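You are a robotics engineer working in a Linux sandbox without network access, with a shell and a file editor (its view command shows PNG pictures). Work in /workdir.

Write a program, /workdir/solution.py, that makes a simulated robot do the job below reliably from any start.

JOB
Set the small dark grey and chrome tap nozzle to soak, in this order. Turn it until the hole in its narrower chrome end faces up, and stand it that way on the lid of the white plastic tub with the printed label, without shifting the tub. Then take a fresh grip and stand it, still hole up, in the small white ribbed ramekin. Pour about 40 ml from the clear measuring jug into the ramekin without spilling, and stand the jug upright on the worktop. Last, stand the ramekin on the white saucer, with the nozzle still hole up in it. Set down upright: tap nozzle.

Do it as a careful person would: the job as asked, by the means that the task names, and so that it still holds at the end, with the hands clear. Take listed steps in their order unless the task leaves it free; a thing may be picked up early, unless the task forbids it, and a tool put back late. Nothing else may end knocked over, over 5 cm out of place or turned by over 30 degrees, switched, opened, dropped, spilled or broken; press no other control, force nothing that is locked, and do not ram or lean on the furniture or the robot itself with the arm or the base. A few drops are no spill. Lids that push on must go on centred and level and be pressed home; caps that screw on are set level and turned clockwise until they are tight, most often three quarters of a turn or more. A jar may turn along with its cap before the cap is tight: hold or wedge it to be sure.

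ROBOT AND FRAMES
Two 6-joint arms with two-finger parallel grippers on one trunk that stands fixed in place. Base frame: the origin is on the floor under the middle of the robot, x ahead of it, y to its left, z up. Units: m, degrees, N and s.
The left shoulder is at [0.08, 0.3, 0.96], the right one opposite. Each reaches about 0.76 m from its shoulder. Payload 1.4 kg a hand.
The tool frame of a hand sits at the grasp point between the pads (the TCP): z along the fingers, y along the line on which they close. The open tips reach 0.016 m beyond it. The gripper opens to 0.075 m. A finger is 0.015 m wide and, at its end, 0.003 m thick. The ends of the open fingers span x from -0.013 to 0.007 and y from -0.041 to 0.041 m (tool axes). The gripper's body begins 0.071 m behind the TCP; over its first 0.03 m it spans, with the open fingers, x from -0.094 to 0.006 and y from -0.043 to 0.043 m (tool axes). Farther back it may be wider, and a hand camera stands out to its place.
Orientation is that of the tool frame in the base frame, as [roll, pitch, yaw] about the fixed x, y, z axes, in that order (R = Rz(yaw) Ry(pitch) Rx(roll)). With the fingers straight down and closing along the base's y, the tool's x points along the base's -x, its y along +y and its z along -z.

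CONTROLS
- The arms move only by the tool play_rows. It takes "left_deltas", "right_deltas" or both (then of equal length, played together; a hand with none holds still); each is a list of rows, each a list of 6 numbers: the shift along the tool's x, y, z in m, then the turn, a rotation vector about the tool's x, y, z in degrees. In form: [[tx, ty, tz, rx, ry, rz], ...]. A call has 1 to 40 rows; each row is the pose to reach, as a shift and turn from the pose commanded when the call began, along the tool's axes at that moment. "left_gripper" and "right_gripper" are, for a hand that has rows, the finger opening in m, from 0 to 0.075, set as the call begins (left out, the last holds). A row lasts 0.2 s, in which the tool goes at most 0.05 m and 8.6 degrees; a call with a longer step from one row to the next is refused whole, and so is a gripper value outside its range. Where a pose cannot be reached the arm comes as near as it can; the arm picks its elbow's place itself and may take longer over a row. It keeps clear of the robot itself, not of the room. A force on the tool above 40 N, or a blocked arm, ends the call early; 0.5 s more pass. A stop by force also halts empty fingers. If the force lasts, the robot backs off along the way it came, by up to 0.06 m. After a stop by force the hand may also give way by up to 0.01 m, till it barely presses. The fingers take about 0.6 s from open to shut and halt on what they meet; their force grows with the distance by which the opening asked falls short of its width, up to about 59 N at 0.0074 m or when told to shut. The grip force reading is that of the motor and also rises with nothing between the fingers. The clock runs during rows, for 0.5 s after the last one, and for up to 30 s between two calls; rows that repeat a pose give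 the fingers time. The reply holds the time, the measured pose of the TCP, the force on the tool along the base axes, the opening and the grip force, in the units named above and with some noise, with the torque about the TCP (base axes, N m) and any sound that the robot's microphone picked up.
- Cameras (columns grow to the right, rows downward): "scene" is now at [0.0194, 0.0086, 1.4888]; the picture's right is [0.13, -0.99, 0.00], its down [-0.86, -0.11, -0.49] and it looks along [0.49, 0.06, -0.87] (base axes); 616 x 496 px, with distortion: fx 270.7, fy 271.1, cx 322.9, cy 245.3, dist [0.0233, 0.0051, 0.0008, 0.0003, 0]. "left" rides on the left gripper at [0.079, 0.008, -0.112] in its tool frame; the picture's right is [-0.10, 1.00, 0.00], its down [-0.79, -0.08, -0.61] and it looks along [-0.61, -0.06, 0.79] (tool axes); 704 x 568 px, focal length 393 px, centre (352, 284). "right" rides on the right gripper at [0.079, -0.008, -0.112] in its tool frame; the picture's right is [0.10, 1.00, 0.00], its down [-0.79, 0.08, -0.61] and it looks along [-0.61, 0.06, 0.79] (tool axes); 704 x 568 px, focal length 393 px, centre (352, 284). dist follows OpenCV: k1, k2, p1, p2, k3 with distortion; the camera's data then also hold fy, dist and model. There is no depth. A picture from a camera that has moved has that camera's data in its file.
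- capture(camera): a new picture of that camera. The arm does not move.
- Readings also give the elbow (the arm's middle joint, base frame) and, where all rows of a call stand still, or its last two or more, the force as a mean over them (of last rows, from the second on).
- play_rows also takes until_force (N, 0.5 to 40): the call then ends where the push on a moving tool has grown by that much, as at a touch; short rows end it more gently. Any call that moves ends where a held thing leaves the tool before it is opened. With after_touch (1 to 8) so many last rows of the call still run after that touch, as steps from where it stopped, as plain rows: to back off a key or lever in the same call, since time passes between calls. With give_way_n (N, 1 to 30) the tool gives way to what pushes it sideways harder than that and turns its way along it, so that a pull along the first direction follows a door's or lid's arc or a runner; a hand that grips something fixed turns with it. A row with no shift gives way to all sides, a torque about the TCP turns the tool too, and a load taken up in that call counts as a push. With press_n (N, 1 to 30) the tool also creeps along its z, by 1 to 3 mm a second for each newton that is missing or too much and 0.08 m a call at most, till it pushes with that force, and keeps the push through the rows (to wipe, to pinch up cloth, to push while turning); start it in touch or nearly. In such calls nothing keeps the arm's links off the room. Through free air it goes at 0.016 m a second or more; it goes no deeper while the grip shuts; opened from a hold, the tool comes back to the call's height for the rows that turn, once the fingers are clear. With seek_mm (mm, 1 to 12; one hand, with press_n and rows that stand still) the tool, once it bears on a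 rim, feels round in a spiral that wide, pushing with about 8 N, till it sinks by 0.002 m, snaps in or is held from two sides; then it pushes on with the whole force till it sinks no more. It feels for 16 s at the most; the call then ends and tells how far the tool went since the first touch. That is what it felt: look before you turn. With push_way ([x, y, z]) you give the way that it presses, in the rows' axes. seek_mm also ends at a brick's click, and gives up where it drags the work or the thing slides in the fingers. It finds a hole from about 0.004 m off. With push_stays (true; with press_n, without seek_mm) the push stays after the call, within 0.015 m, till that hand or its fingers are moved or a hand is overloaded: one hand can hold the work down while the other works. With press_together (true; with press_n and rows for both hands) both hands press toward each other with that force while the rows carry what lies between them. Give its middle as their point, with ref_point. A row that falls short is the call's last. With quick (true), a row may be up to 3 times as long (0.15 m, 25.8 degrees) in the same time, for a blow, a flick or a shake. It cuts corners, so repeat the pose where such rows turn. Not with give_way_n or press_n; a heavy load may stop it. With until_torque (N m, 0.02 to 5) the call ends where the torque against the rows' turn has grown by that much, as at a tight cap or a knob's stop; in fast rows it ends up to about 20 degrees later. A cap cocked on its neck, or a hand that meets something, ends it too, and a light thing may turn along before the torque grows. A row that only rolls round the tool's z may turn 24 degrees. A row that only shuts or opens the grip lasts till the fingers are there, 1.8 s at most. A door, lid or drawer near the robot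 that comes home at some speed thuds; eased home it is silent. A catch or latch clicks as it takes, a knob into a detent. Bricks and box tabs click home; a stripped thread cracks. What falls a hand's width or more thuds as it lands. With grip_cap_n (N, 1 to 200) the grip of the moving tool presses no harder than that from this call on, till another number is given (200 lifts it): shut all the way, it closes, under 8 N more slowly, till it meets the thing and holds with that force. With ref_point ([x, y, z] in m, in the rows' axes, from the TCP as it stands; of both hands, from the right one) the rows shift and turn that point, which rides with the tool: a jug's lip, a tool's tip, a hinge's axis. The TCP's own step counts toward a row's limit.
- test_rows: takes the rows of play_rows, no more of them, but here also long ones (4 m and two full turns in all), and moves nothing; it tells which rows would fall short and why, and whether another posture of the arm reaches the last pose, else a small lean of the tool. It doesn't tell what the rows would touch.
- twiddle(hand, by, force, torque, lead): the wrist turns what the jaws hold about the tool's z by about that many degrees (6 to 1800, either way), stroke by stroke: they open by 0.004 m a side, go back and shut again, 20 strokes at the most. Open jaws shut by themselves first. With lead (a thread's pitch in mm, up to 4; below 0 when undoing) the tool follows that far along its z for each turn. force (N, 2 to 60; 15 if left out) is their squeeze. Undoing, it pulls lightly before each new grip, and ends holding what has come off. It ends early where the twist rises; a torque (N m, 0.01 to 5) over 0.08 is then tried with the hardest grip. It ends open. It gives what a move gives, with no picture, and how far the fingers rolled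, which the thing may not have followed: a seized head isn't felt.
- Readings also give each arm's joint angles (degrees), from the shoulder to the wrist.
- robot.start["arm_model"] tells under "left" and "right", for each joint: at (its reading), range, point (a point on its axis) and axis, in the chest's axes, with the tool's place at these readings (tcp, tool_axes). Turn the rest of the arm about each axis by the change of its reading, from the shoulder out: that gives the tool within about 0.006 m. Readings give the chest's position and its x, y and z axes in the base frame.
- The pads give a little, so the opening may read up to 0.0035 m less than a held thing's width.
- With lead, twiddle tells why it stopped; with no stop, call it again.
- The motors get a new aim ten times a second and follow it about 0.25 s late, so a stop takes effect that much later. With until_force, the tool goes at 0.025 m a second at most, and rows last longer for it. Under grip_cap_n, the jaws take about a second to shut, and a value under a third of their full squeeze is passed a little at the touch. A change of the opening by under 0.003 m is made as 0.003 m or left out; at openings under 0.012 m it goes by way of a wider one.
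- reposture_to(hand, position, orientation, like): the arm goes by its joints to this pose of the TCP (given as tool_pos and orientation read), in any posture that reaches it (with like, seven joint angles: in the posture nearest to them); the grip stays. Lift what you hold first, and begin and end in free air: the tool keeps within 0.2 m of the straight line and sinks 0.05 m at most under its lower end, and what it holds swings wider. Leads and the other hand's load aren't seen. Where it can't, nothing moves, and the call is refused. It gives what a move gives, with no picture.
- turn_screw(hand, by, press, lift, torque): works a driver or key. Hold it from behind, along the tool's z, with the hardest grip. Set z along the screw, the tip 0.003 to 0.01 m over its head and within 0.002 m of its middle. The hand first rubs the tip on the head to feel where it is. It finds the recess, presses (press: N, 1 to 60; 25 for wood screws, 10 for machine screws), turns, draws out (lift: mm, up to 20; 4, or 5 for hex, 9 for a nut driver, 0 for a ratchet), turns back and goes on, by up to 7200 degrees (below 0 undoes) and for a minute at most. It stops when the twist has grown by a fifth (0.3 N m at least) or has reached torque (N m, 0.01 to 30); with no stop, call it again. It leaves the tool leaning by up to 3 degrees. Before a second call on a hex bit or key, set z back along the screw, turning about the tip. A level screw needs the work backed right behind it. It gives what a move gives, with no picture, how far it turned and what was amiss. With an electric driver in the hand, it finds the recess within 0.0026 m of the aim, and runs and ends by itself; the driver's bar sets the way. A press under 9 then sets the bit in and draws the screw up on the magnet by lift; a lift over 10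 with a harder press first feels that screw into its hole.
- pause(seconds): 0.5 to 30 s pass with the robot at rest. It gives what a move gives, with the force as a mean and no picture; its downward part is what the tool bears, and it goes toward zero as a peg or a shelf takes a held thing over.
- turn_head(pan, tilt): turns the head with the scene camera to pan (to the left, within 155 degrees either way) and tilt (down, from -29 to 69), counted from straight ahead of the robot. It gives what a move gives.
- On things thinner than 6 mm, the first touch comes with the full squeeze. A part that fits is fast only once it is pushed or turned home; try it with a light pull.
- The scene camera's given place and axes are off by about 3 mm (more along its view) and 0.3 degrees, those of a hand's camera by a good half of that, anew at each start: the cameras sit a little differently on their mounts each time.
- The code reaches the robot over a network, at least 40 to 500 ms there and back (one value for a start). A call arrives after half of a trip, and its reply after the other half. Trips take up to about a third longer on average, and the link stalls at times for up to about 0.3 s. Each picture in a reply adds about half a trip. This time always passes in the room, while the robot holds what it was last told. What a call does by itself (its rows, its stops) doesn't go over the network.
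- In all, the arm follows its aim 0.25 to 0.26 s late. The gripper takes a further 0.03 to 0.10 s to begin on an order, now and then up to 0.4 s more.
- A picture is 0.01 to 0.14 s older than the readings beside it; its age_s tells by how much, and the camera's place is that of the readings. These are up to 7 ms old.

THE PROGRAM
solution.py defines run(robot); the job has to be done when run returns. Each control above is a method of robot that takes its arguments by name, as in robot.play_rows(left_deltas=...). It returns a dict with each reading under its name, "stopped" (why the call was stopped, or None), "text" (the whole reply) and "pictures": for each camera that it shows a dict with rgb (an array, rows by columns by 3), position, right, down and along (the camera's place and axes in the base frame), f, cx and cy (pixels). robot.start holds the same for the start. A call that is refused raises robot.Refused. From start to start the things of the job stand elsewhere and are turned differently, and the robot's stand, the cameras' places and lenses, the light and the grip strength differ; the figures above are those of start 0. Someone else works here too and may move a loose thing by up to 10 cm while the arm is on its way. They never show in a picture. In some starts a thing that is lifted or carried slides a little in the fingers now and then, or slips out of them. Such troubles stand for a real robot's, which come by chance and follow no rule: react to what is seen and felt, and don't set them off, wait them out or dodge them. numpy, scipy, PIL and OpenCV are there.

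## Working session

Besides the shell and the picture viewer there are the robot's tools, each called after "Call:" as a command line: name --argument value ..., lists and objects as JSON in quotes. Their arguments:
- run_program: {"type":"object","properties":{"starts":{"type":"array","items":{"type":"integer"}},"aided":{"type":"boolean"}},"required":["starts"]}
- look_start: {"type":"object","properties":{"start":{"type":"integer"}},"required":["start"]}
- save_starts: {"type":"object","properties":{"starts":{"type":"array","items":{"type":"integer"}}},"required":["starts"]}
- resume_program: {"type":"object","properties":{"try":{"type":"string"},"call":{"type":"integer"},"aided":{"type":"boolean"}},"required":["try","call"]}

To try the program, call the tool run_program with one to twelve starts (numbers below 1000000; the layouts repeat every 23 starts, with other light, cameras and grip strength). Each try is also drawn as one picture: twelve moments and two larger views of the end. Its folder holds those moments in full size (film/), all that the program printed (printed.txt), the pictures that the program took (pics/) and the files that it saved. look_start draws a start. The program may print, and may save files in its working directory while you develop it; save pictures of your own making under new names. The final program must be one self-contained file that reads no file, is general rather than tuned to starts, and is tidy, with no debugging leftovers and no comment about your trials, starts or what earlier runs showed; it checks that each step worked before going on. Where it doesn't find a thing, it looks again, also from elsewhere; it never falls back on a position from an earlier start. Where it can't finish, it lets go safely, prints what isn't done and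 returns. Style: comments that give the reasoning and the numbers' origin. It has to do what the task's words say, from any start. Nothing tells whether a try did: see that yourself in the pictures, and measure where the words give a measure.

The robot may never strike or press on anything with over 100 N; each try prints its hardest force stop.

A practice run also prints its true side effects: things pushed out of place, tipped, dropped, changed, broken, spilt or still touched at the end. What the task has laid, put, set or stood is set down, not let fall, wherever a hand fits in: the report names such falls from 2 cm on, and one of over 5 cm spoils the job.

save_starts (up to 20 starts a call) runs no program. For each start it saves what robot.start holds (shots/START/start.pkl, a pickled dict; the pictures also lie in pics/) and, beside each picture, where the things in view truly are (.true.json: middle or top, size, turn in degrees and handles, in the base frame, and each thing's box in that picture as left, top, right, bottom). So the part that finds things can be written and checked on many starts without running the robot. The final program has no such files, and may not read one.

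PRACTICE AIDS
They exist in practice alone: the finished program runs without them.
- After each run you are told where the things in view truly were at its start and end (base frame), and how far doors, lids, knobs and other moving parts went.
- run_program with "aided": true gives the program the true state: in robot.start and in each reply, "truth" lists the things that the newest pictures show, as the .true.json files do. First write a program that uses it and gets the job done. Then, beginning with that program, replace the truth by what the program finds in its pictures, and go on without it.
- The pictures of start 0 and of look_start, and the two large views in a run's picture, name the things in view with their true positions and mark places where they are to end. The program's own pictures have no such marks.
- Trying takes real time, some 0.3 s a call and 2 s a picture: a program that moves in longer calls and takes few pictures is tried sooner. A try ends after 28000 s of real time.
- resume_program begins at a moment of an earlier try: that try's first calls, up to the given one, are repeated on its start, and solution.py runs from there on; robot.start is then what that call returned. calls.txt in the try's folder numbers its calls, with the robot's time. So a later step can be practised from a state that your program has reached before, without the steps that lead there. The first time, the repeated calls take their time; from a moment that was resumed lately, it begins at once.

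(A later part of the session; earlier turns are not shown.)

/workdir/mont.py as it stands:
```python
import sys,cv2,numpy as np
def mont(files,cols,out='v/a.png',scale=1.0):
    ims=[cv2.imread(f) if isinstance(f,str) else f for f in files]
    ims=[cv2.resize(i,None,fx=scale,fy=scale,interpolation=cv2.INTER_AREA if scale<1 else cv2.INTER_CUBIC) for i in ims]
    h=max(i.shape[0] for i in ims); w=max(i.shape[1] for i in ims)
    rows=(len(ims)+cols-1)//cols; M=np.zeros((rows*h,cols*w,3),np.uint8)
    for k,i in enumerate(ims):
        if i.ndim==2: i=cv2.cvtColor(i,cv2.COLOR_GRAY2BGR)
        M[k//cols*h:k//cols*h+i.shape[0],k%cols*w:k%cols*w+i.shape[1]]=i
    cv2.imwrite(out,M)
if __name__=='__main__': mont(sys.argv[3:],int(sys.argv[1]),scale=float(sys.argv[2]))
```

View /workdir/v/b.png

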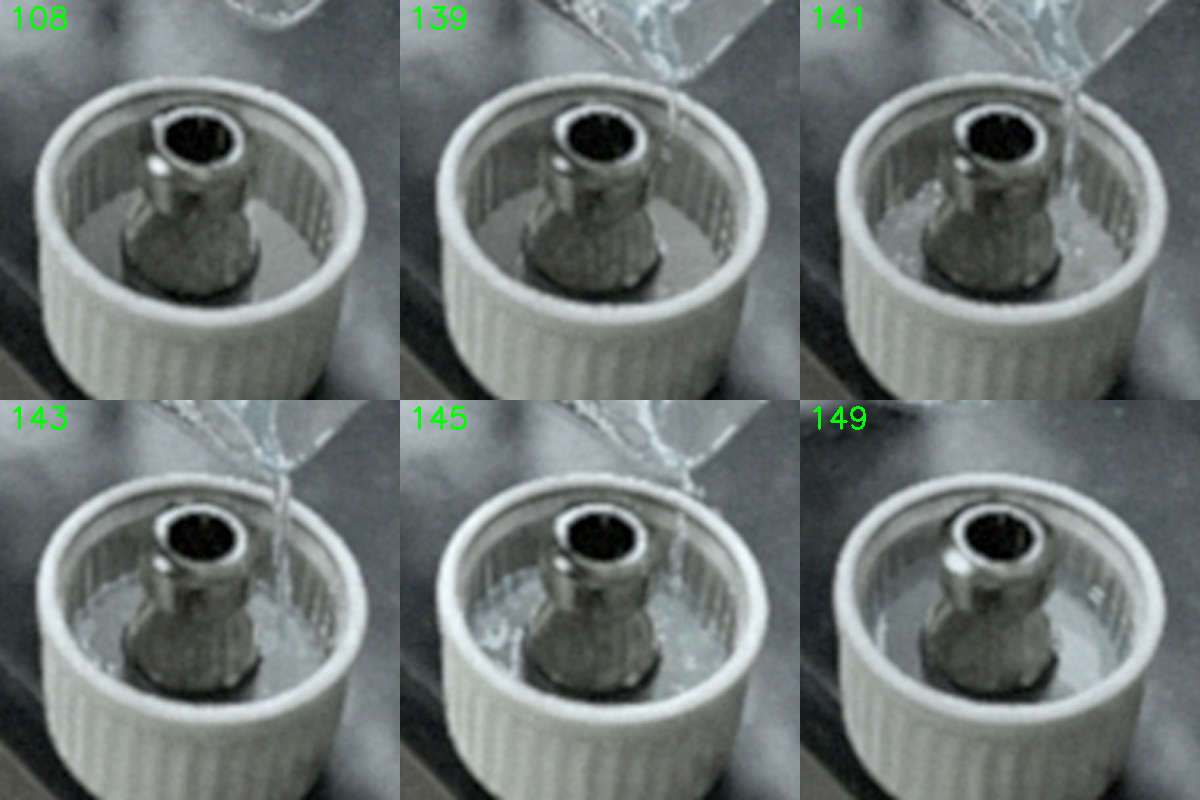

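View /workdir/v/a.png

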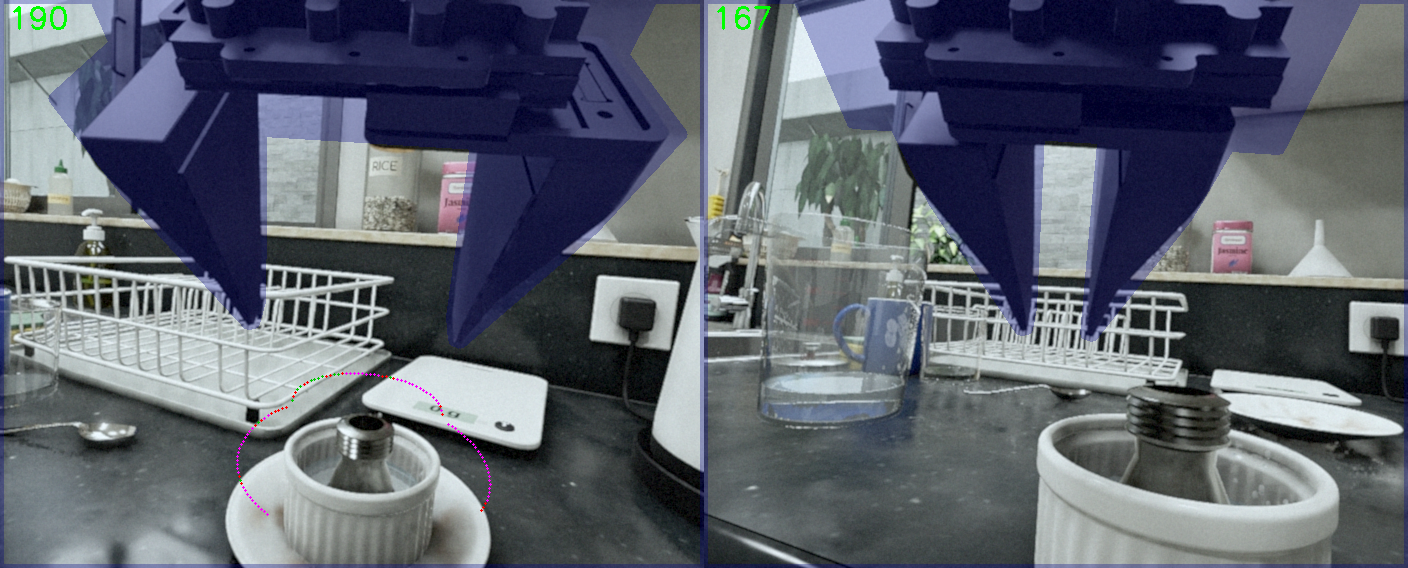

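```bash
cd /workdir && ls && wc -l src/*.py harness.py dev.py && ls runs | tail -5
```

```text
bak
base.py
cal.pkl
cam.py
dev.py
e0.py
e1.py
e10.py
e2.py
e3.py
e4.py
e5.py
e6.py
e7.py
e8.py
e9.py
fit.py
harness.py
holeviews.pkl
jugviews.pkl
kin.py
lib.py
mont.py
nozviews.pkl
pics
runs
shots
solution.py
src
start0
t1.py
t10.py
t11.py
t12.py
t13.py
t14.py
t15.py
t16.py
t17.py
t18.py
t19.py
t2.py
t20.py
t21.py
t22.py
t23.py
t24.py
t25.py
t26.py
t27.py
t28.py
t29.py
t3.py
t30.py
t31.py
t32.py
t33.py
t34.py
t35.py
t36.py
t37.py
t38.py
t39.py
t4.py
t40.py
t41.py
t42.py
t5.py
t6.py
t7.py
t8.py
t9.py
tab.py
tl.py
tp.py
tv.py
v
  157 src/p1_geom.py
  161 src/p2_view.py
  118 src/p3_shapes.py
  247 src/p4_world.py
  132 src/p4b_find.py
  376 src/p5_motion.py
  259 src/p6_nozzle.py
  130 src/p7_jug.py
  155 src/p8_pour.py
  118 src/p9_ramekin.py
   41 harness.py
   69 dev.py
 1963 total
013_start6
014_start6
015_start6
016_start6
017_start17
```

```bash
cd /workdir && cat src/p1_geom.py src/p2_view.py src/p3_shapes.py
```

```text
from collections import namedtuple

import cv2
import numpy as np
from scipy.ndimage import gaussian_filter1d, minimum_filter
from scipy.spatial.transform import Rotation

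# ---------------------------------------------------------------- geometry
# Lengths are in m and angles in radians, in the base frame unless said otherwise.
# A pose is a 4 x 4 matrix, and most helpers take whole stacks of them.

DEG = np.pi / 180
X, Y, Z = np.eye(3)


def unit(v):
    return v / np.maximum(np.linalg.norm(v, axis=-1, keepdims=True), 1e-12)


def level(azimuth):
    """The level unit vector with that azimuth."""
    return np.stack([np.cos(azimuth), np.sin(azimuth), np.zeros_like(azimuth)], -1)


def azimuth_of(v):
    return np.arctan2(v[..., 1], v[..., 0])


def wrap(angle):
    return (angle + np.pi) % (2 * np.pi) - np.pi


def angle_between(a, b):
    return np.arccos(np.clip((unit(a) * unit(b)).sum(-1), -1, 1))


def shift(v):
    v = np.asarray(v, float)
    pose = np.zeros(v.shape[:-1] + (4, 4)) + np.eye(4)
    pose[..., :3, 3] = v
    return pose


def turn(rotvec, about=None):
    """The turn by a rotation vector, about the origin or about a given point."""
    rotvec = np.asarray(rotvec, float)
    pose = shift(0 * rotvec)
    matrices = Rotation.from_rotvec(rotvec.reshape(-1, 3)).as_matrix()
    pose[..., :3, :3] = matrices.reshape(rotvec.shape + (3,))
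    return pose if about is None else shift(about) @ pose @ shift(-np.asarray(about))


def spin(axis, angle, about=None):
    return turn(np.asarray(angle, float)[..., None] * axis, about)


def rotvec_of(pose):
    rotvec = Rotation.from_matrix(pose[..., :3, :3].reshape(-1, 3, 3)).as_rotvec()
    return rotvec.reshape(pose.shape[:-2] + (3,))


def origin(pose):
    return pose[..., :3, 3]


def inverse(pose):
    back = shift(0 * origin(pose))
    back[..., :3, :3] = np.swapaxes(pose[..., :3, :3], -1, -2)
    return back @ shift(-origin(pose))


def carry(pose, points):
    """Points (n x 3) given in the frame of the pose, as seen from outside it."""
    return np.asarray(points) @ np.swapaxes(pose[..., :3, :3], -1, -2) + pose[..., None, :3, 3]


def nudge(pose, six):
    """The pose shifted by six[:3] and turned about its own origin by six[3:]."""
    return shift(six[..., :3]) @ turn(six[..., 3:], origin(pose)) @ pose


def difference(pose, other):
    """The six numbers that nudge `other` onto `pose`."""
    return np.concatenate([origin(pose) - origin(other), rotvec_of(pose @ inverse(other))], -1)


def blend(start, end, count):
    """Poses along the straight way from start to end, both included; the way is the last stack axis."""
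    six = difference(end, start)[..., None, :] * np.linspace(0, 1, count)[:, None]
    return nudge(start[..., None, :, :], six)


def grid(*axes):
    """All combinations of the given values, one flat array for each."""
    return [a.ravel() for a in np.meshgrid(*axes, indexing="ij")]


def pointing(azimuth, pitch, roll=0.0):
    """The tool's orientation: pitch 0 is straight down; at roll 0 the camera is on the low side."""
    return spin(Z, azimuth) @ spin(Y, np.pi - np.asarray(pitch)) @ spin(Z, roll)


# ---------------------------------------------------------------- kinematics
# Sizes as robot.start["arm_model"] gives them with the arm stretched out ahead.
# The left arm is the mirror image of the right one, so a sign tells them apart.

SIDE = {"left": 1.0, "right": -1.0}
JOINTS = [0, 1, 3, 4, 5, 6]  # the third of the seven readings is a dummy
LOWEST = np.array([-148, -88, 2, -88, 2, -118]) * DEG
HIGHEST = np.array([173, 118, 175, 88, 178, 118]) * DEG
SHOULDER_OFFSET, UPPER_ARM, WRIST_LINK = 0.02, 0.264, 0.074
FOREARM = np.array([0.245, 0.0, 0.06])
WRIST_TO_TCP = np.array([0.044, 0.0, 0.1663])  # tool axes


def arm_base(hand):
    return np.array([0.06, 0.3 * SIDE[hand], 0.96])


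def forward(hand, q):
    """The tool's pose, and the places of the elbow and the two wrist joints."""
    sign = -SIDE[hand]
    q = np.moveaxis(q, -1, 0)
    elbow = (shift(arm_base(hand)) @ spin(Z, sign * q[0]) @ shift(SHOULDER_OFFSET * X)
             @ spin(Y, q[1]) @ shift(UPPER_ARM * Z))
    forearm_end = elbow @ spin(Y, q[2] - np.pi / 2) @ shift(FOREARM)
    wrist = forearm_end @ spin(Y, q[3]) @ shift(WRIST_LINK * X)
    tool = (wrist @ spin(Z, sign * (np.pi / 2 - q[4])) @ spin(X, sign * q[5])
            @ spin(Y, np.pi / 2) @ shift(WRIST_TO_TCP))
    return tool, np.stack([origin(elbow), origin(forearm_end), origin(wrist)], -2)


def backward(hand, tool):
    """Joint angles with the elbow up, and how much farther the arm could stretch (below 0: too far)."""
    sign = -SIDE[hand]
    wrist = origin(tool @ shift(-WRIST_TO_TCP)) - arm_base(hand)
    heading = azimuth_of(wrist)
    local = spin(Z, -heading) @ tool
    fingers = local[..., :3, 2]
    pitch = np.arctan2(-fingers[..., 2], fingers[..., 0])
    pitch = np.where(pitch < -np.pi / 2, pitch + 2 * np.pi, pitch)
    yaw = np.arcsin(np.clip(fingers[..., 1], -1, 1))
    rest = spin(Z, -yaw) @ spin(Y, -pitch) @ local
    roll = np.arctan2(rest[..., 2, 1], rest[..., 1, 1])
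    ahead = np.hypot(wrist[..., 0], wrist[..., 1]) - SHOULDER_OFFSET - WRIST_LINK * np.cos(pitch)
    above = wrist[..., 2] + WRIST_LINK * np.sin(pitch)
    span, forearm = np.hypot(ahead, above), np.linalg.norm(FOREARM)
    cosine = (span ** 2 - UPPER_ARM ** 2 - forearm ** 2) / (2 * UPPER_ARM * forearm)
    bend = np.arccos(np.clip(cosine, -1, 1))
    shoulder = (np.arctan2(ahead, above)
                - np.arctan2(forearm * np.sin(bend), UPPER_ARM + forearm * np.cos(bend)))
    elbow = bend + np.arctan2(FOREARM[2], FOREARM[0])
    q = [sign * heading, shoulder, elbow, pitch - shoulder - elbow + np.pi / 2,
         np.pi / 2 - sign * yaw, sign * roll]
    return np.stack(q, -1), UPPER_ARM + forearm - span


# ---------------------------------------------------------------- pictures
# Everything is measured in one way: a model's outline is drawn into the picture, the nearest
# edges are sought across it, and the model's numbers are moved until the two agree.

def sample(image, uv):
    """The image's values at pixel places, interpolated."""
    flat = np.clip(uv, -9, 9999).astype(np.float32).reshape(-1, 2)
    rows = -(-len(flat) // 1024)  # remap takes at most 32767 places a row
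    table = np.resize(flat, (max(rows, 1), 1024, 2))
    values = cv2.remap(image, table, None, cv2.INTER_LINEAR, borderMode=cv2.BORDER_CONSTANT)
    return values.reshape((-1,) + image.shape[2:])[:len(flat)].reshape(uv.shape[:-1] + image.shape[2:])


def blur(image, sigma):
    return cv2.GaussianBlur(image, (0, 0), sigma)


def circle(radius, height, count=120):
    return radius * level(np.arange(count) * 2 * np.pi / count) + height * Z


def solid(rings):
    """Points on a body of revolution that is given as (radius, height) pairs."""
    return np.vstack([circle(*ring) for ring in rings])


def across(tangents):
    return unit(np.stack([tangents[:, 1], -tangents[:, 0]], -1))


class View:
    """One picture. `given` is the camera's pose as told, `pose` the best estimate of it."""

    def __init__(self, camera, picture):
        self.camera = camera
        self.rgb = picture["rgb"].astype(np.float32)
        self.grey = blur(self.rgb.mean(2), 0.7)
        self.given = shift(picture["position"])
        axes = np.array([picture["right"], picture["down"], picture["along"]]).T
        self.given[:3, :3] = Rotation.from_matrix(axes).as_matrix()
        self.pose = self.given
        self.focal = np.array([picture["f"], picture.get("fy", picture["f"])])
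        self.middle = np.array([picture["cx"], picture["cy"]]) - 0.5  # pixel centres are whole numbers
        self.distortion = picture.get("dist", np.zeros(5))
        self.free = np.zeros(self.grey.shape, np.uint8)  # 1 where nothing of the robot is in the way
        self.free[4:-4, 4:-4] = 1

    def project(self, points, pose=None):
        local = carry(inverse(self.pose if pose is None else pose), points)
        x, y = np.moveaxis(np.clip(local[..., :2] / np.maximum(local[..., 2:], 1e-3), -3, 3), -1, 0)
        k1, k2, p1, p2, k3 = self.distortion
        r2 = x * x + y * y
        radial = 1 + r2 * (k1 + r2 * (k2 + r2 * k3))
        bent = [x * radial + 2 * p1 * x * y + p2 * (r2 + 2 * x * x),
                y * radial + 2 * p2 * x * y + p1 * (r2 + 2 * y * y)]
        return np.stack(bent, -1) * self.focal + self.middle

    def in_front(self, points):
        return bool((carry(inverse(self.pose), points)[:, 2] > 0.015).all())

    def cover(self, points, margin=0, pose=None):
        """A mask of the picture's part that a convex body covers, widened by a margin in pixels."""
        mask = np.zeros_like(self.free)
        pose = self.pose if pose is None else pose
        points = points[carry(inverse(pose), points)[:, 2] > 0.005]
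        if len(points) > 2:
            hull = cv2.convexHull(np.round(self.project(points, pose)).astype(np.int32))
            cv2.fillConvexPoly(mask, hull, 1)
            if margin:
                cv2.polylines(mask, [hull], True, int(margin > 0), 2 * abs(margin))
        return mask

    def outline(self, points, pose, camera=None):
        """Evenly spaced points on a convex body's silhouette, in its own frame, with outward normals."""
        uv = self.project(carry(pose, points), camera)
        corners = cv2.convexHull(uv.astype(np.float32), returnPoints=False)[:, 0]
        corners = np.append(corners, corners[0])
        sides = np.diff(uv[corners], axis=0)
        walked = np.append(0, np.cumsum(np.linalg.norm(sides, axis=1) + 1e-9))
        stops = np.linspace(0, walked[-1], int(np.clip(walked[-1] / 4, 32, 200)), endpoint=False)
        side = np.searchsorted(walked, stops, "right") - 1
        part = ((stops - walked[side]) / np.diff(walked)[side])[:, None]
        return points[corners[side]] * (1 - part) + points[corners[side + 1]] * part, across(sides[side])

    def edges(self, uv, normals, reach, kind):
        """Offset and strength of the best edge across each point, the nearer ones preferred.

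        kind: "light" or "dark" for a body lighter or darker than its ground, "either", or "line"
        for a thin light line. Strength is in grey levels.
        """
        steps = np.arange(-reach - 3, reach + 3.1, 0.5)
        along = np.stack([-normals[:, 1], normals[:, 0]], -1)[:, None]
        places = uv[:, None] + normals[:, None] * steps[:, None]
        cut = sum(sample(self.grey, places + side * along) for side in (-1.2, 0, 1.2)) / 3
        if kind == "line":
            response = cut[:, 6:-6] - (cut[:, :-12] + cut[:, 12:]) / 2 - np.abs(cut[:, :-12] - cut[:, 12:]) / 4
        else:
            fall = cut[:, 4:-8] - cut[:, 8:-4]
            response = {"light": fall, "dark": -fall, "either": np.abs(fall)}[kind]
        steps = steps[6:-6]
        response = response * (sample(self.free, places[:, 6:-6]) > 0)
        best = np.clip((response * np.exp(-0.5 * (steps / reach) ** 2)).argmax(1), 1, len(steps) - 2)
        before, peak, after = (response[np.arange(len(uv)), best + k] for k in (-1, 0, 1))
        fine = np.clip((before - after) / np.minimum(2 * (before - 2 * peak + after), -1e-6), -1, 1)
        return steps[best] + 0.5 * fine, peak


class Trace:
    """Outline points of one thing in one view; pixels(x) tells where they fall for the numbers x."""

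    def __init__(self, name, view, pixels, normals, kind, contrast=10.0, within=1.3):
        self.name, self.view, self.pixels, self.normals = name, view, pixels, normals
        self.kind, self.contrast, self.within = kind, contrast, within


def fit(traces, start, covariance, reaches, mean=None):
    """Fit numbers x, with a Gaussian prior, so that the outlines traces(x) lie on edges.

    The search narrows through `reaches` (pixels). Returns x, its covariance, and for each traced
    thing how many points were in view and how many of them ended on an edge.
    """
    x = np.array(start, float)
    mean = x.copy() if mean is None else mean
    prior = np.linalg.inv(covariance)
    information, support = prior, {}
    for reach in reaches:
        parts = [t for t in traces(x) if len(t.normals)]
        if not parts:
            return x, np.linalg.inv(information), {}
        found = [t.view.edges(t.pixels(x), t.normals, reach, t.kind) for t in parts]
        strong = np.concatenate([strength > t.contrast for t, (_, strength) in zip(parts, found)])

        def depths(numbers):
            return np.concatenate([(t.pixels(numbers) * t.normals).sum(1) for t in parts])

        here = depths(x)
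        goal = here + np.concatenate([offset for offset, _ in found])
        slope = np.array([(depths(x + 1e-5 * e) - here) / 1e-5 for e in np.eye(len(x))]).T
        step = np.zeros(len(x))
        scale = max(reach / 4, 0.7)
        for _ in range(5):
            # Cauchy weights shed wrong edges. Neighbouring points err alike, so each counts as
            # no better than 1.5 px, though it is found to a fifth of a pixel.
            miss = here + slope @ step - goal
            weight = strong / (1 + (miss / scale) ** 2) / max(scale, 1.5) ** 2
            information = slope.T @ (slope * weight[:, None]) + prior
            step -= np.linalg.solve(information, slope.T @ (weight * miss) + prior @ (x + step - mean))
        within = np.concatenate([np.full(len(t.normals), t.within) for t in parts])
        hits = strong & (np.abs(depths(x + step) - goal) < within)
        x = x + step
        names = np.concatenate([[t.name] * len(t.normals) for t in parts])
        support = {t.name: (int((names == t.name).sum()), int(hits[names == t.name].sum())) for t in parts}
    return x, np.linalg.inv(information), support


def share(support, name, least=20):
    """The share of a thing's outline that lay on edges; 0 if too little of it was in view."""
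    points, hits = support.get(name, (0, 0))
    return hits / max(points, least)


# ---------------------------------------------------------------- shapes
# Sizes were measured by fitting outlines to close pictures of the things and of the hand.

WORKTOP = 0.85

# The white things, as (radius, height) rings of their silhouettes; the last ring is the top edge.
RINGS = {
    "bowl": [(0.0349, 0.0), (0.0603, 0.0318), (0.0949, 0.083), (0.0945, 0.0845)],
    "tub": [(0.0411, 0.0007), (0.0473, 0.0797), (0.0479, 0.0924), (0.0468, 0.0941)],
    "ramekin": [(0.0429, 0.0009), (0.0452, 0.0438), (0.0449, 0.0453)],
    "saucer": [(0.0752, 0.0183), (0.0747, 0.0195)],
}
BODIES = {name: solid(rings) for name, rings in RINGS.items()}

# The jug's frame has x toward the handle. Its rim is a circle that bulges out into the spout.
JUG_HEIGHT, JUG_RADIUS, JUG_FOOT, SPOUT, SPOUT_WIDTH = 0.144, 0.0584, 0.049, 0.0118, 17.3 * DEG
AROUND = np.arange(-180, 180, 3) * DEG
JUG_RIM = (level(AROUND + np.pi) * (JUG_RADIUS + SPOUT * np.exp(-(AROUND / SPOUT_WIDTH) ** 2))[:, None]
           + JUG_HEIGHT * Z)
LIP = np.array([-JUG_RADIUS - SPOUT, 0.0, JUG_HEIGHT])
HANDLE = np.array([(0.07, 0, 0.134), (0.085, 0, 0.132)] + [(0.094, 0, z) for z in np.arange(0.04, 0.125, 0.016)])

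# The nozzle's frame has z from the middle of the grey spray face to the hole. Its convex parts are
# the grey band, the chrome cone and neck, and the thread.
NOZZLE_PARTS = [solid(rings) for rings in (
    [(0.0183, 0.0), (0.0198, 0.0015), (0.0198, 0.016), (0.0192, 0.0165)],
    [(0.0185, 0.0165), (0.0185, 0.021), (0.0128, 0.036)],
    [(0.0128, 0.036), (0.0128, 0.043)],
    [(0.0145, 0.0425), (0.016, 0.0435), (0.016, 0.056), (0.015, 0.057)])]
NOZZLE_LENGTH = 0.057
HOLE = circle(0.0099, NOZZLE_LENGTH, 40)
LYING = shift(0.0187 * Z) @ spin(Y, 95.5 * DEG) @ shift(-0.029 * Z)  # resting on its band and its thread
RAMEKIN_INSIDE = 0.038
SEATS = {"bowl": 0.007, "tub": 0.095, "ramekin": 0.008, "saucer": 0.006}  # how high each bears a thing

BODIES["nozzle"] = np.vstack(NOZZLE_PARTS)
BODIES["jug"] = np.vstack([JUG_RIM, circle(JUG_FOOT, 0.0)])

# A finger's corners in the tool frame, y counted outward from its pad: the outer edge from the
# tip to the shoulder, the inner edge from the tip to the root, and the tip's other corner.
FINGER = np.array([(0.0061, 0.0025, 0.0159), (0.0082, 0.0061, -0.0138), (0.0079, 0.0201, -0.0468),
                   (-0.005, 0.0, 0.0163), (-0.0263, 0.0003, -0.0098), (-0.0535, 0.0025, -0.0395),
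                   (0.0052, 0.0, 0.016)])
FINGER_ROOT = np.array([(0.008, 0.0, -0.071), (0.008, 0.024, -0.071),
                        (-0.07, 0.0, -0.071), (-0.07, 0.024, -0.071)])
PALM = np.stack(grid([-0.094, 0.004], [-0.046, 0.046], [-0.1, -0.064]), -1)
OPEN = 0.075


def finger(gap, side, corners=FINGER):
    return (corners + gap / 2 * Y) * [1, side, 1]


def hand_parts(gap):
    """The convex parts of a hand that its camera sees."""
    return [PALM] + [finger(gap, side, np.vstack([FINGER, FINGER_ROOT])) for side in (-1, 1)]


# ---- for keeping clear: things are what lies under a profile, the robot and its load are balls

def distance_table(profile):
    """Signed distance from a round thing, by millimetres of height (rows) and of radius (columns)."""
    inside = np.zeros((400, 400), np.uint8)
    corners = [(0, 0)] + profile + [(profile[-1][0], 0)]
    cv2.fillPoly(inside, [np.round(np.array(corners) * 1000).astype(np.int32)], 1)
    outward, inward = (cv2.distanceTransform(m, cv2.DIST_L2, cv2.DIST_MASK_PRECISE) for m in (1 - inside, inside))
    return (outward - inward) / 1000


DISTANCES = {name: distance_table(profile) for name, profile in {
    "bowl": [(0, 0.007), (0.029, 0.007), (0.056, 0.033), (0.091, 0.085), (0.095, 0.085)],
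    "tub": [(0, 0.095), (0.048, 0.095)],
    "ramekin": [(0, 0.008), (0.036, 0.008), (0.04, 0.046), (0.045, 0.046)],
    "saucer": [(0, 0.006), (0.04, 0.007), (0.075, 0.02)],
    "jug": [(0, 0.04), (0.05, 0.04), (0.057, 0.145), (0.06, 0.145)],
    "handle": [(0, 0.14), (0.013, 0.14)],
    "nozzle": [(0, NOZZLE_LENGTH), (0.017, NOZZLE_LENGTH), (0.017, 0.025), (0.02, 0.02)],
}.items()}


def balls(centres, radius):
    centres = np.reshape(centres, (-1, 3))
    return np.column_stack([centres, np.full(len(centres), radius)])


def hand_balls(gap):
    """A hand as balls (x, y, z, radius) in the tool frame: fingers, palm, motor, camera and its stalk."""
    z = np.linspace(0.016, -0.064, 11)
    thickness = np.interp(-z, [-0.016, 0.014, 0.047, 0.064], [0.003, 0.007, 0.02, 0.022])
    back = np.linspace(-0.006, -0.094, 11)  # the hollow back of a finger counts as filled
    front = np.full(len(z), 0.007)
    sections = [(front, 0 * z), (front, thickness), (back, 0 * z), (back, thickness), ((back + front) / 2, thickness)]
    skin = np.vstack([np.column_stack([x, y, z]) for x, y in sections])
    return np.vstack([balls([finger(gap, side, skin) for side in (-1, 1)], 0.0),
                      balls(np.stack(grid([-0.078, -0.044, -0.01], [-0.028, 0, 0.028], [-0.087]), -1), 0.018),
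                      balls([(-0.044, 0, -0.125)], 0.034), balls([(-0.083, 0, -0.113)], 0.018),
                      balls([(0.086, -0.008, -0.118), (0.086, 0.008, -0.118)], 0.018),
                      balls([(x, 0, -0.121) for x in (0.0, 0.02, 0.04, 0.06)], 0.008)])


def arm_balls(joints):
    """The forearm and the wrist as balls, from the places of their joints."""
    elbow, forearm_end, wrist = np.moveaxis(joints, -2, 0)
    centres = [elbow + part * (forearm_end - elbow) for part in (0, 0.25, 0.5, 0.75, 1)] + [wrist]
    return np.stack(centres, -2), np.full(6, 0.042)


LOADS = {
    "nozzle": np.vstack([balls(circle(0.017, 0.003, 8), 0.003), balls([(0, 0, 0.042)], 0.016)]),
    "ramekin": balls([circle(0.04, z, 16) for z in (0.005, 0.04)], 0.005),
    "jug": np.vstack([balls([circle(np.interp(z, [0, JUG_HEIGHT], [JUG_FOOT, JUG_RADIUS]) - 0.003, z, 16)
                             for z in np.linspace(0.003, JUG_HEIGHT - 0.003, 6)], 0.003),
                      balls(LIP, 0.001), balls(HANDLE, 0.01)]),
}
# Weight (N) and height of the middle of weight, as reckoned from how far each makes an arm sag.
WEIGHTS = {"nozzle": (0.5, 0.025), "ramekin": (2.0, 0.02), "jug": (3.0, 0.045)}
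```

```bash
cd /workdir && cat src/p4_world.py src/p4b_find.py
```

```text
# ---------------------------------------------------------------- where everything is
# The readings of an arm are off by degrees, but in an orderly way: each joint has an offset, the
# arm's foot and its camera sit a little askew. One Kalman filter holds these errors together with
# the places of the things, so that every picture of a white thing also tells where the hand is.

JOINT_SPREAD = np.array([1.0, 1.0, 1.0, 3.0, 1.5, 2.5]) * DEG
JOINT_PLAY = 0.12 * DEG  # how much an offset changes from one posture to the next
SEEN, FOUND = 0.6, 0.75  # the share of an outline that must lie on edges, at a known place and at a new one


def six(length, angle):
    return np.repeat([length, angle], 3)


def loop_normals(uv):
    return across(np.roll(uv, -1, 0) - np.roll(uv, 1, 0))


def outline_of(name, view, pose, camera=None):
    """What to seek of a thing: points in its own frame, their normals, the kind of edge and its least contrast."""
    if name == "jug":  # clear plastic shows little but its rim, as a thin light line
        return JUG_RIM, loop_normals(view.project(carry(pose, JUG_RIM), camera)), "line", 5.0
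    if name == "hole":
        return HOLE, -loop_normals(view.project(carry(pose, HOLE), camera)), "dark", 10.0
    if name in RINGS:
        return *view.outline(BODIES[name], pose, camera), "light", 10.0
    # The nozzle's cone mirrors its ground, so only the band and the thread have sure edges.
    whole = sum(view.cover(carry(pose, part[::3]), 0, camera) for part in NOZZLE_PARTS)
    points, normals = map(np.vstack, zip(*(view.outline(NOZZLE_PARTS[k], pose, camera) for k in (0, -1))))
    outer = sample(whole, view.project(carry(pose, points), camera) + 2 * normals) == 0
    return points[outer], normals[outer], "either", 8.0


class World:
    def __init__(self, mounts):
        self.mounts = mounts  # each hand camera's nominal pose in its tool frame
        spreads = {"scene": six(0.005, 0.4 * DEG)}
        for hand in SIDE:
            spreads[hand, "joints"] = JOINT_SPREAD
            spreads[hand, "foot"] = six(0.008, 0.5 * DEG)
            spreads[hand, "camera"] = six(0.002, 0.2 * DEG)
        for name in BODIES:
            spreads[name] = np.array([0.1, 0.1, 1.0])  # x, y and the turn about the upright
        ends = np.cumsum([len(s) for s in spreads.values()])
        self.slot = {key: np.arange(end - len(s), end) for (key, s), end in zip(spreads.items(), ends)}
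        self.x = np.zeros(ends[-1])
        self.covariance = np.diag(np.concatenate(list(spreads.values())) ** 2)
        self.floor = {}  # the height on which each thing stands; held and unfound things have none
        self.host = None  # the white thing that bears the nozzle, if any
        self.lying = True  # whether the nozzle lies on its side

    # ---- what the state means

    def foot(self, hand, x):
        return nudge(shift(arm_base(hand)), x[self.slot[hand, "foot"]]) @ shift(-arm_base(hand))

    def arm(self, hand, q, x=None):
        """The true pose of the tool, and the true places of the joints, at the readings q."""
        x = self.x if x is None else x
        tool, joints = forward(hand, q + x[self.slot[hand, "joints"]])
        return self.foot(hand, x) @ tool, carry(self.foot(hand, x), joints)

    def readings_for(self, hand, tool):
        q, slack = backward(hand, inverse(self.foot(hand, self.x)) @ tool)
        return q - self.x[self.slot[hand, "joints"]], slack

    def mount(self, hand, x=None):
        return nudge(self.mounts[hand], (self.x if x is None else x)[self.slot[hand, "camera"]])

    def camera(self, view, x):
        if view.camera == "scene":
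            return nudge(view.given, x[self.slot["scene"]])
        return self.arm(view.camera, view.q, x)[0] @ self.mount(view.camera, x)

    def standing(self, name, place):
        pose = shift([place[0], place[1], self.floor.get(name, WORKTOP)]) @ spin(Z, place[2])
        return pose @ LYING if name == "nozzle" and self.lying else pose

    def pose(self, name):
        return self.standing(name, self.x[self.slot[name]])

    def feature(self, name):
        """What a thing is known by. Standing in the ramekin, the nozzle shows little but its black hole."""
        return "hole" if name == "nozzle" and self.host == "ramekin" and not self.lying else name

    def where(self, name):
        return origin(self.pose(name))

    def put(self, name, place, floor=WORKTOP):
        """Start a thing's place anew, as good to about 2 cm."""
        slot = self.slot[name]
        if name == self.host:  # the nozzle rides along
            self.x[self.slot["nozzle"][:2]] += place[:2] - self.x[slot[:2]]
        self.x[slot[:len(place)]] = place
        self.covariance[slot] = self.covariance[:, slot] = 0
        self.covariance[slot, slot] = np.array([0.02, 0.02, 0.3]) ** 2
        self.floor[name] = floor

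    def loosen(self, key, spread):
        self.covariance[self.slot[key], self.slot[key]] += spread ** 2

    # ---- keeping clear

    def room(self, centres, radii, ignore=()):
        """The least distance of balls (the last stack axis) from the worktop and the things on it."""
        obstacles = [(name, self.where(name)) for name in self.floor if name not in ignore]
        if "jug" in dict(obstacles):
            obstacles += [("handle", p) for p in carry(self.pose("jug"), [-0.058 * X, 0.07 * X, 0.088 * X])]
        distance = centres[..., 2] - WORKTOP + ("worktop" in ignore)
        for name, foot in obstacles:
            offset = centres - foot
            row, column = (np.clip(np.round(v * 1000), 0, 399).astype(int)
                           for v in (offset[..., 2], np.hypot(offset[..., 0], offset[..., 1])))
            distance = np.minimum(distance, DISTANCES[name][row, column])
        return (distance - radii).min(-1)

    def ease(self, hand, tool):
        """How far poses stay within the arm's limits, in radians; a centimetre of reach counts as 10 degrees."""
        q, slack = self.readings_for(hand, tool)
        return np.minimum(np.minimum(q - LOWEST, HIGHEST - q).min(-1), slack * 1000 * DEG)

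    # ---- learning from pictures

    def expect(self, measure):
        """What the numbers measure(x) should be, how they depend on the state, and how sure that is."""
        mean = measure(self.x)
        slope = np.array([(measure(self.x + 1e-5 * e) - mean) / 1e-5 for e in np.eye(len(self.x))]).T
        return mean, slope, slope @ self.covariance @ slope.T + 1e-8 * np.eye(len(mean))

    def absorb(self, expected, fitted, certainty):
        mean, slope, spread = expected
        gain = self.covariance @ slope.T @ np.linalg.inv(spread)
        self.x = self.x + gain @ (fitted - mean)
        self.covariance = self.covariance - gain @ (spread - certainty) @ gain.T

    def see_fingers(self, view, gap):
        """Learn how a camera sits on its hand, from the open fingers before a plain ground."""
        hand = view.camera
        edges = []
        for side in (-1, 1):
            corners = finger(gap, side)
            for a, b, outward, count in ((0, 1, 1, 8), (1, 2, 1, 8), (3, 4, -1, 8), (4, 5, -1, 6), (6, 0, 1, 2)):
                edges.append((corners[a] + np.linspace(0.2, 0.8, count)[:, None] * (corners[b] - corners[a]),
                              outward * side))
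        points = np.vstack([line for line, _ in edges])
        normals = np.vstack([across(np.gradient(view.project(line, self.mounts[hand]), axis=0)) * sign
                             for line, sign in edges])
        trace = Trace("fingers", view, lambda z: view.project(points, nudge(self.mounts[hand], z)), normals, "dark")
        expected = self.expect(lambda x: x[self.slot[hand, "camera"]])
        z, certainty, support = fit(lambda z: [trace], expected[0], expected[2], (20, 14, 9, 5, 3, 3))
        if share(support, "fingers") > SEEN:
            self.absorb(expected, z, certainty)
        return share(support, "fingers")

    def traces(self, view, names, z):
        """The outlines of things for z = (the camera's nudge, then the place of each thing)."""
        camera = nudge(view.pose, z[:6])
        poses = {name: self.pose(name) for name in self.floor}
        poses.update({name: self.standing(name, z[6 + 3 * k:9 + 3 * k]) for k, name in enumerate(names)})
        covers = {name: view.cover(carry(pose, BODIES[name][::4]), 4, camera) for name, pose in poses.items()}
        far = {name: np.linalg.norm(origin(pose) - origin(camera)) for name, pose in poses.items()}
        result = []
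        for k, name in enumerate(names):
            points, normals, kind, contrast = outline_of(self.feature(name), view, poses[name], camera)
            placed = carry(poses[name], points)
            uv = view.project(placed, camera)
            clear = sample(view.free, uv) > 0
            for other, cover in covers.items():
                if name == "nozzle" and other == self.host:  # what is below the host's rim shows only through it
                    top = carry(poses[other], circle(*RINGS[other][-1]))
                    clear &= (placed[:, 2] > top[0, 2]) | (sample(view.cover(top, -3, camera), uv) > 0)
                elif other != name and (far[other] < far[name] or name in RINGS and other != "jug"):
                    clear &= sample(cover, uv) == 0  # hidden, or white before a light ground

            def pixels(z, k=k, name=name, points=points[clear]):
                return view.project(carry(self.standing(name, z[6 + 3 * k:9 + 3 * k]), points), nudge(view.pose, z[:6]))

            within = max(1.3, 0.0008 * view.focal[0] / far[name])  # the shapes are good to 0.8 mm
            result.append(Trace(name, view, pixels, normals[clear], kind, contrast, within))
        return result

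    def in_view(self, view, name):
        top = carry(self.pose(name), BODIES[name][-120::5] if name != "jug" else JUG_RIM[::5])
        steep = name == "nozzle" or unit(origin(view.pose) - top.mean(0))[2] > 0.3  # flatter views show a rim as a line
        return steep and view.in_front(top) and sample(view.free, view.project(top)).sum() >= 5

    def aim(self, view, names):
        """A first guess at a hand camera's nudge: the turn about the wrist that suits the edges best."""
        z = np.concatenate([np.zeros(6)] + [self.x[self.slot[name]] for name in names])
        smooth = blur(np.log(view.grey + 20), 3)
        slopes = np.dstack([np.gradient(smooth, axis=1), np.gradient(smooth, axis=0)])
        slopes *= cv2.erode(view.free, np.ones((9, 9), np.uint8))[..., None]
        outlines = [view.outline(BODIES[name], self.pose(name)) for name in names]
        points = np.vstack([carry(self.pose(name), p[::3]) for name, (p, _) in zip(names, outlines)])
        normals = np.vstack([n[::3] for _, n in outlines])
        steps = np.arange(-8, 8.1, 1.0) * DEG
        turns = np.stack(grid(steps, steps, steps), -1)
        poses = turn(turns, origin(self.arm(view.camera, view.q)[0] @ shift(-WRIST_TO_TCP))) @ view.pose
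        score = np.clip(-(sample(slopes, view.project(points, poses)) * normals).sum(-1), -0.06, 0.06).sum(-1)
        score *= np.exp(-0.5 * (turns ** 2).sum(1) / (12 * DEG) ** 2)
        return difference(poses[score.argmax()], view.pose)

    def match(self, view, names, nudged, slack, reaches):
        """Fit the camera and the named things, each allowed to lie off its place by a further `slack`."""
        def measure(x):
            return np.concatenate([difference(self.camera(view, x), view.pose)] + [x[self.slot[n]] for n in names])

        mean, _, spread = expected = self.expect(measure)
        spread = spread + np.diag([0] * 6 + [slack ** 2] * 3 * len(names))
        start = np.append(nudged, mean[6:])
        z, certainty, support = fit(lambda z: self.traces(view, names, z), start, spread, reaches, mean)
        return expected, z, certainty, support

    def see(self, view, also=None):
        """Learn from the white things in a picture, and from one more.

        Returns, for each of them that enough is in view of, whether it is where it should be.
        """
        if view.camera != "scene":
            self.loosen((view.camera, "joints"), JOINT_PLAY)
        view.pose = self.camera(view, self.x)
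        names = [name for name in self.floor if (name in RINGS or name == also) and self.in_view(view, name)]
        if not names:
            return {}
        spread = self.expect(lambda x: difference(self.camera(view, x), view.pose))[2]
        unsure = np.trace(spread[3:, 3:]) > (1.5 * DEG) ** 2
        nudged = self.aim(view, [name for name in names if name in RINGS] or names) if unsure else np.zeros(6)

        # First let each thing go where its edges are, so that one that was moved can't mislead.
        (mean, _, _), z, certainty, support = self.match(view, names, nudged, 0 if unsure else 0.01, (20, 12, 7, 4, 3))
        seen = []
        for k, name in enumerate(names):
            place = slice(6 + 3 * k, 8 + 3 * k)
            moved = np.linalg.norm(z[place] - mean[place]) > 0.004 + 2 * np.sqrt(np.trace(certainty[place, place]))
            if share(support, name, 50 if moved else 20) > (FOUND if moved else SEEN):
                seen.append(name)
                if moved:
                    self.put(name, z[6 + 3 * k:9 + 3 * k], self.floor[name])
        if seen:
            expected, z, certainty, closer = self.match(view, seen, z[:6], 0.0, (12, 6, 3, 3))
            seen = [name for name in seen if share(closer, name) > SEEN]
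        if seen:
            self.absorb(expected, z, certainty)
            view.pose = self.camera(view, self.x)
        return {name: name in seen for name in support if name in seen or support[name][0] >= 30}


# ---------------------------------------------------------------- finding things
# An outline is swept over many places for a rough score; the best few are then fitted properly.

def places_about(middle, half, step):
    """A level grid of places; `half` is its half width, or a pair of them."""
    x, y = grid(*(np.arange(-h, h + step / 2, step) for h in np.broadcast_to(half, 2)))
    return middle + np.column_stack([x, y, 0 * x])


def pixel_size(view, point):
    return np.linalg.norm(point - origin(view.pose)) / view.focal[0]


def slopes(view, sigma):
    """Steps in brightness as a field of gradients, scaled so that a doubling gives about 0.3."""
    smooth = blur(np.log(view.grey + 20), sigma) * sigma
    return np.dstack([np.gradient(smooth, axis=1), np.gradient(smooth, axis=0)]) * view.free[..., None]


def ridges(view, sigma):
    """Thin light lines as a field that gives their strength when dotted with squares(normal)."""
    down, right = np.gradient(blur(np.log(view.grey + 20), sigma))
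    field = -sigma ** 2 * np.dstack([np.gradient(right, axis=1), np.gradient(right, axis=0), np.gradient(down, axis=0)])
    return field * (view.free / (1 + (sigma * np.hypot(down, right) / 0.06) ** 2))[..., None]  # a step is no line


def squares(normals):
    x, y = np.moveaxis(normals, -1, 0)
    return np.stack([x * x, 2 * x * y, y * y], -1)


def sweep(view, field, points, weights, places, cap, shape=np.positive):
    """The mean response of an outline at each place; the cap keeps a few strong edges from winning."""
    responses = ((sample(field, view.project(points + chunk[:, None])) * weights).sum(-1)
                 for chunk in np.array_split(places, len(places) // 10000 + 1))
    return np.concatenate([np.clip(shape(response) / cap, -1, 1).mean(-1) for response in responses])


def peaks(places, score, count, apart):
    score, found = score.copy(), []
    for _ in range(count):
        found.append(places[score.argmax()])
        score[np.linalg.norm(places - found[-1], axis=1) < apart] = -np.inf
    return found


def find_white(world, view, name, middle, half):
    """Seek a white thing on the worktop. Tells whether it was found."""
    step = 0.004
    places = places_about(middle, half, step)
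    for other in set(world.floor) & set(RINGS) - {name}:  # it can't stand inside another
        apart = RINGS[name][0][0] + RINGS[other][0][0] - 0.01
        places = places[np.linalg.norm((places - world.where(other))[:, :2], axis=1) > apart]
    top = circle(*RINGS[name][-1], 32)
    field = slopes(view, max(1.2, 0.7 * step / pixel_size(view, middle)))
    score = sweep(view, field, top, loop_normals(view.project(top + middle)), places, 0.2)
    best = FOUND, None
    for place in peaks(places, score, 6, 0.02):
        if not view.in_front(top + place):
            continue
        start = np.append(np.zeros(6), place)
        spread = np.diag(np.append(six(0.002, 0.1 * DEG), [0.01] * 3) ** 2)
        z, _, support = fit(lambda z: world.traces(view, [name], z), start, spread, (8, 5, 3, 3))
        if share(support, name, 26) > best[0]:
            best = share(support, name, 26), z[6:8]
    if best[1] is not None:
        world.put(name, best[1])
    return best[1] is not None


def find_nozzle(world, view, middle, half, lying):
    """Seek the nozzle about a point of what bears it. Returns its best place, with the share of it that fits."""
    step = 0.002
    places = places_about(middle, half, step)
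    field = slopes(view, max(1.0, 0.6 * step / pixel_size(view, middle)))
    world.lying, world.floor["nozzle"] = lying, middle[2]
    turns = np.arange(-180, 180, 10) * DEG if lying else np.zeros(1)
    scores = []
    for angle in turns:
        pose = world.standing("nozzle", np.append(middle[:2], angle))
        points, normals, _, _ = outline_of(world.feature("nozzle"), view, pose)
        every = slice(None, None, len(points) // 40 + 1)
        scores.append(sweep(view, field, carry(pose, points[every]) - middle, normals[every], places, 0.1, np.abs))
    # A turn counts as the way that it moves the nozzle's ends.
    trials = np.vstack([np.column_stack([places[:, :2], np.tile(0.02 * level(a)[:2], (len(places), 1))]) for a in turns])
    best = 0.0, None
    for trial in peaks(trials, np.concatenate(scores), 6, 0.008):
        start = np.concatenate([np.zeros(6), trial[:2], [azimuth_of(trial[2:])]])
        spread = np.diag(np.append(six(0.0005, 0.05 * DEG), [0.004, 0.004, 0.15]) ** 2)
        z, _, support = fit(lambda z: world.traces(view, ["nozzle"], z), start, spread, (6, 4, 3, 3))
        if share(support, "nozzle", 36) > best[0]:
            best = share(support, "nozzle", 36), z[6:]
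    del world.floor["nozzle"]
    return best


DEBUG = True


def find_jug(world, view, middle, half):
    """Seek the jug by its rim. Returns its best place, the share of the rim that fits, and that of the spout."""
    step = 0.0025
    places = places_about(middle, half, step)
    field = ridges(view, max(0.9, 0.6 * step / pixel_size(view, middle + JUG_HEIGHT * Z)))
    for name in set(world.floor) & set(RINGS):  # white rims would outshine it
        field *= 1 - view.cover(carry(world.pose(name), BODIES[name][::4]), 3)[..., None]
        places = places[np.linalg.norm((places - world.where(name))[:, :2], axis=1) > JUG_FOOT + RINGS[name][0][0]]
    ring = circle(JUG_RADIUS, JUG_HEIGHT, 48)
    score = sweep(view, field, ring, squares(loop_normals(view.project(ring + middle))), places, 0.02)

    def lines(poses, points):
        uv = view.project(carry(poses, points))
        normals = across(np.gradient(uv, axis=1).reshape(-1, 2)).reshape(uv.shape)
        return np.clip((sample(field, uv) * squares(normals)).sum(-1), -0.03, 0.03).mean(-1)

    turns = np.arange(-180, 180, 4) * DEG
    spout = JUG_RIM[np.abs(AROUND) < 1.3 * SPOUT_WIDTH]
    spread = np.diag(np.append(six(0.0005, 0.05 * DEG), [0.004, 0.004, 0.1]) ** 2)
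    best = None, 0.0, 0.0
    for place in peaks(places, score, 4, 0.015):
        # The spout is where the line bulges out, and where it is missing from the circle.
        poses = shift(place) @ spin(Z, turns)
        votes = lines(poses, spout) - lines(poses, unit(spout * [1, 1, 0]) * JUG_RADIUS + JUG_HEIGHT * Z)
        for heading in peaks(level(turns), votes, 2, 0.5):
            start = np.concatenate([np.zeros(6), place[:2], [azimuth_of(heading)]])
            z, _, support = fit(lambda z: world.traces(view, ["jug"], z), start, spread, (5, 3, 3))
            if share(support, "jug", 80) > best[1]:
                pose = world.standing("jug", z[6:])
                uv = view.project(carry(pose, spout))
                offset, strength = view.edges(uv, across(np.gradient(uv, axis=0)), 3, "line")
                best = z[6:], share(support, "jug", 80), np.mean((np.abs(offset) < 1.5) & (strength > 5))
    return best
```

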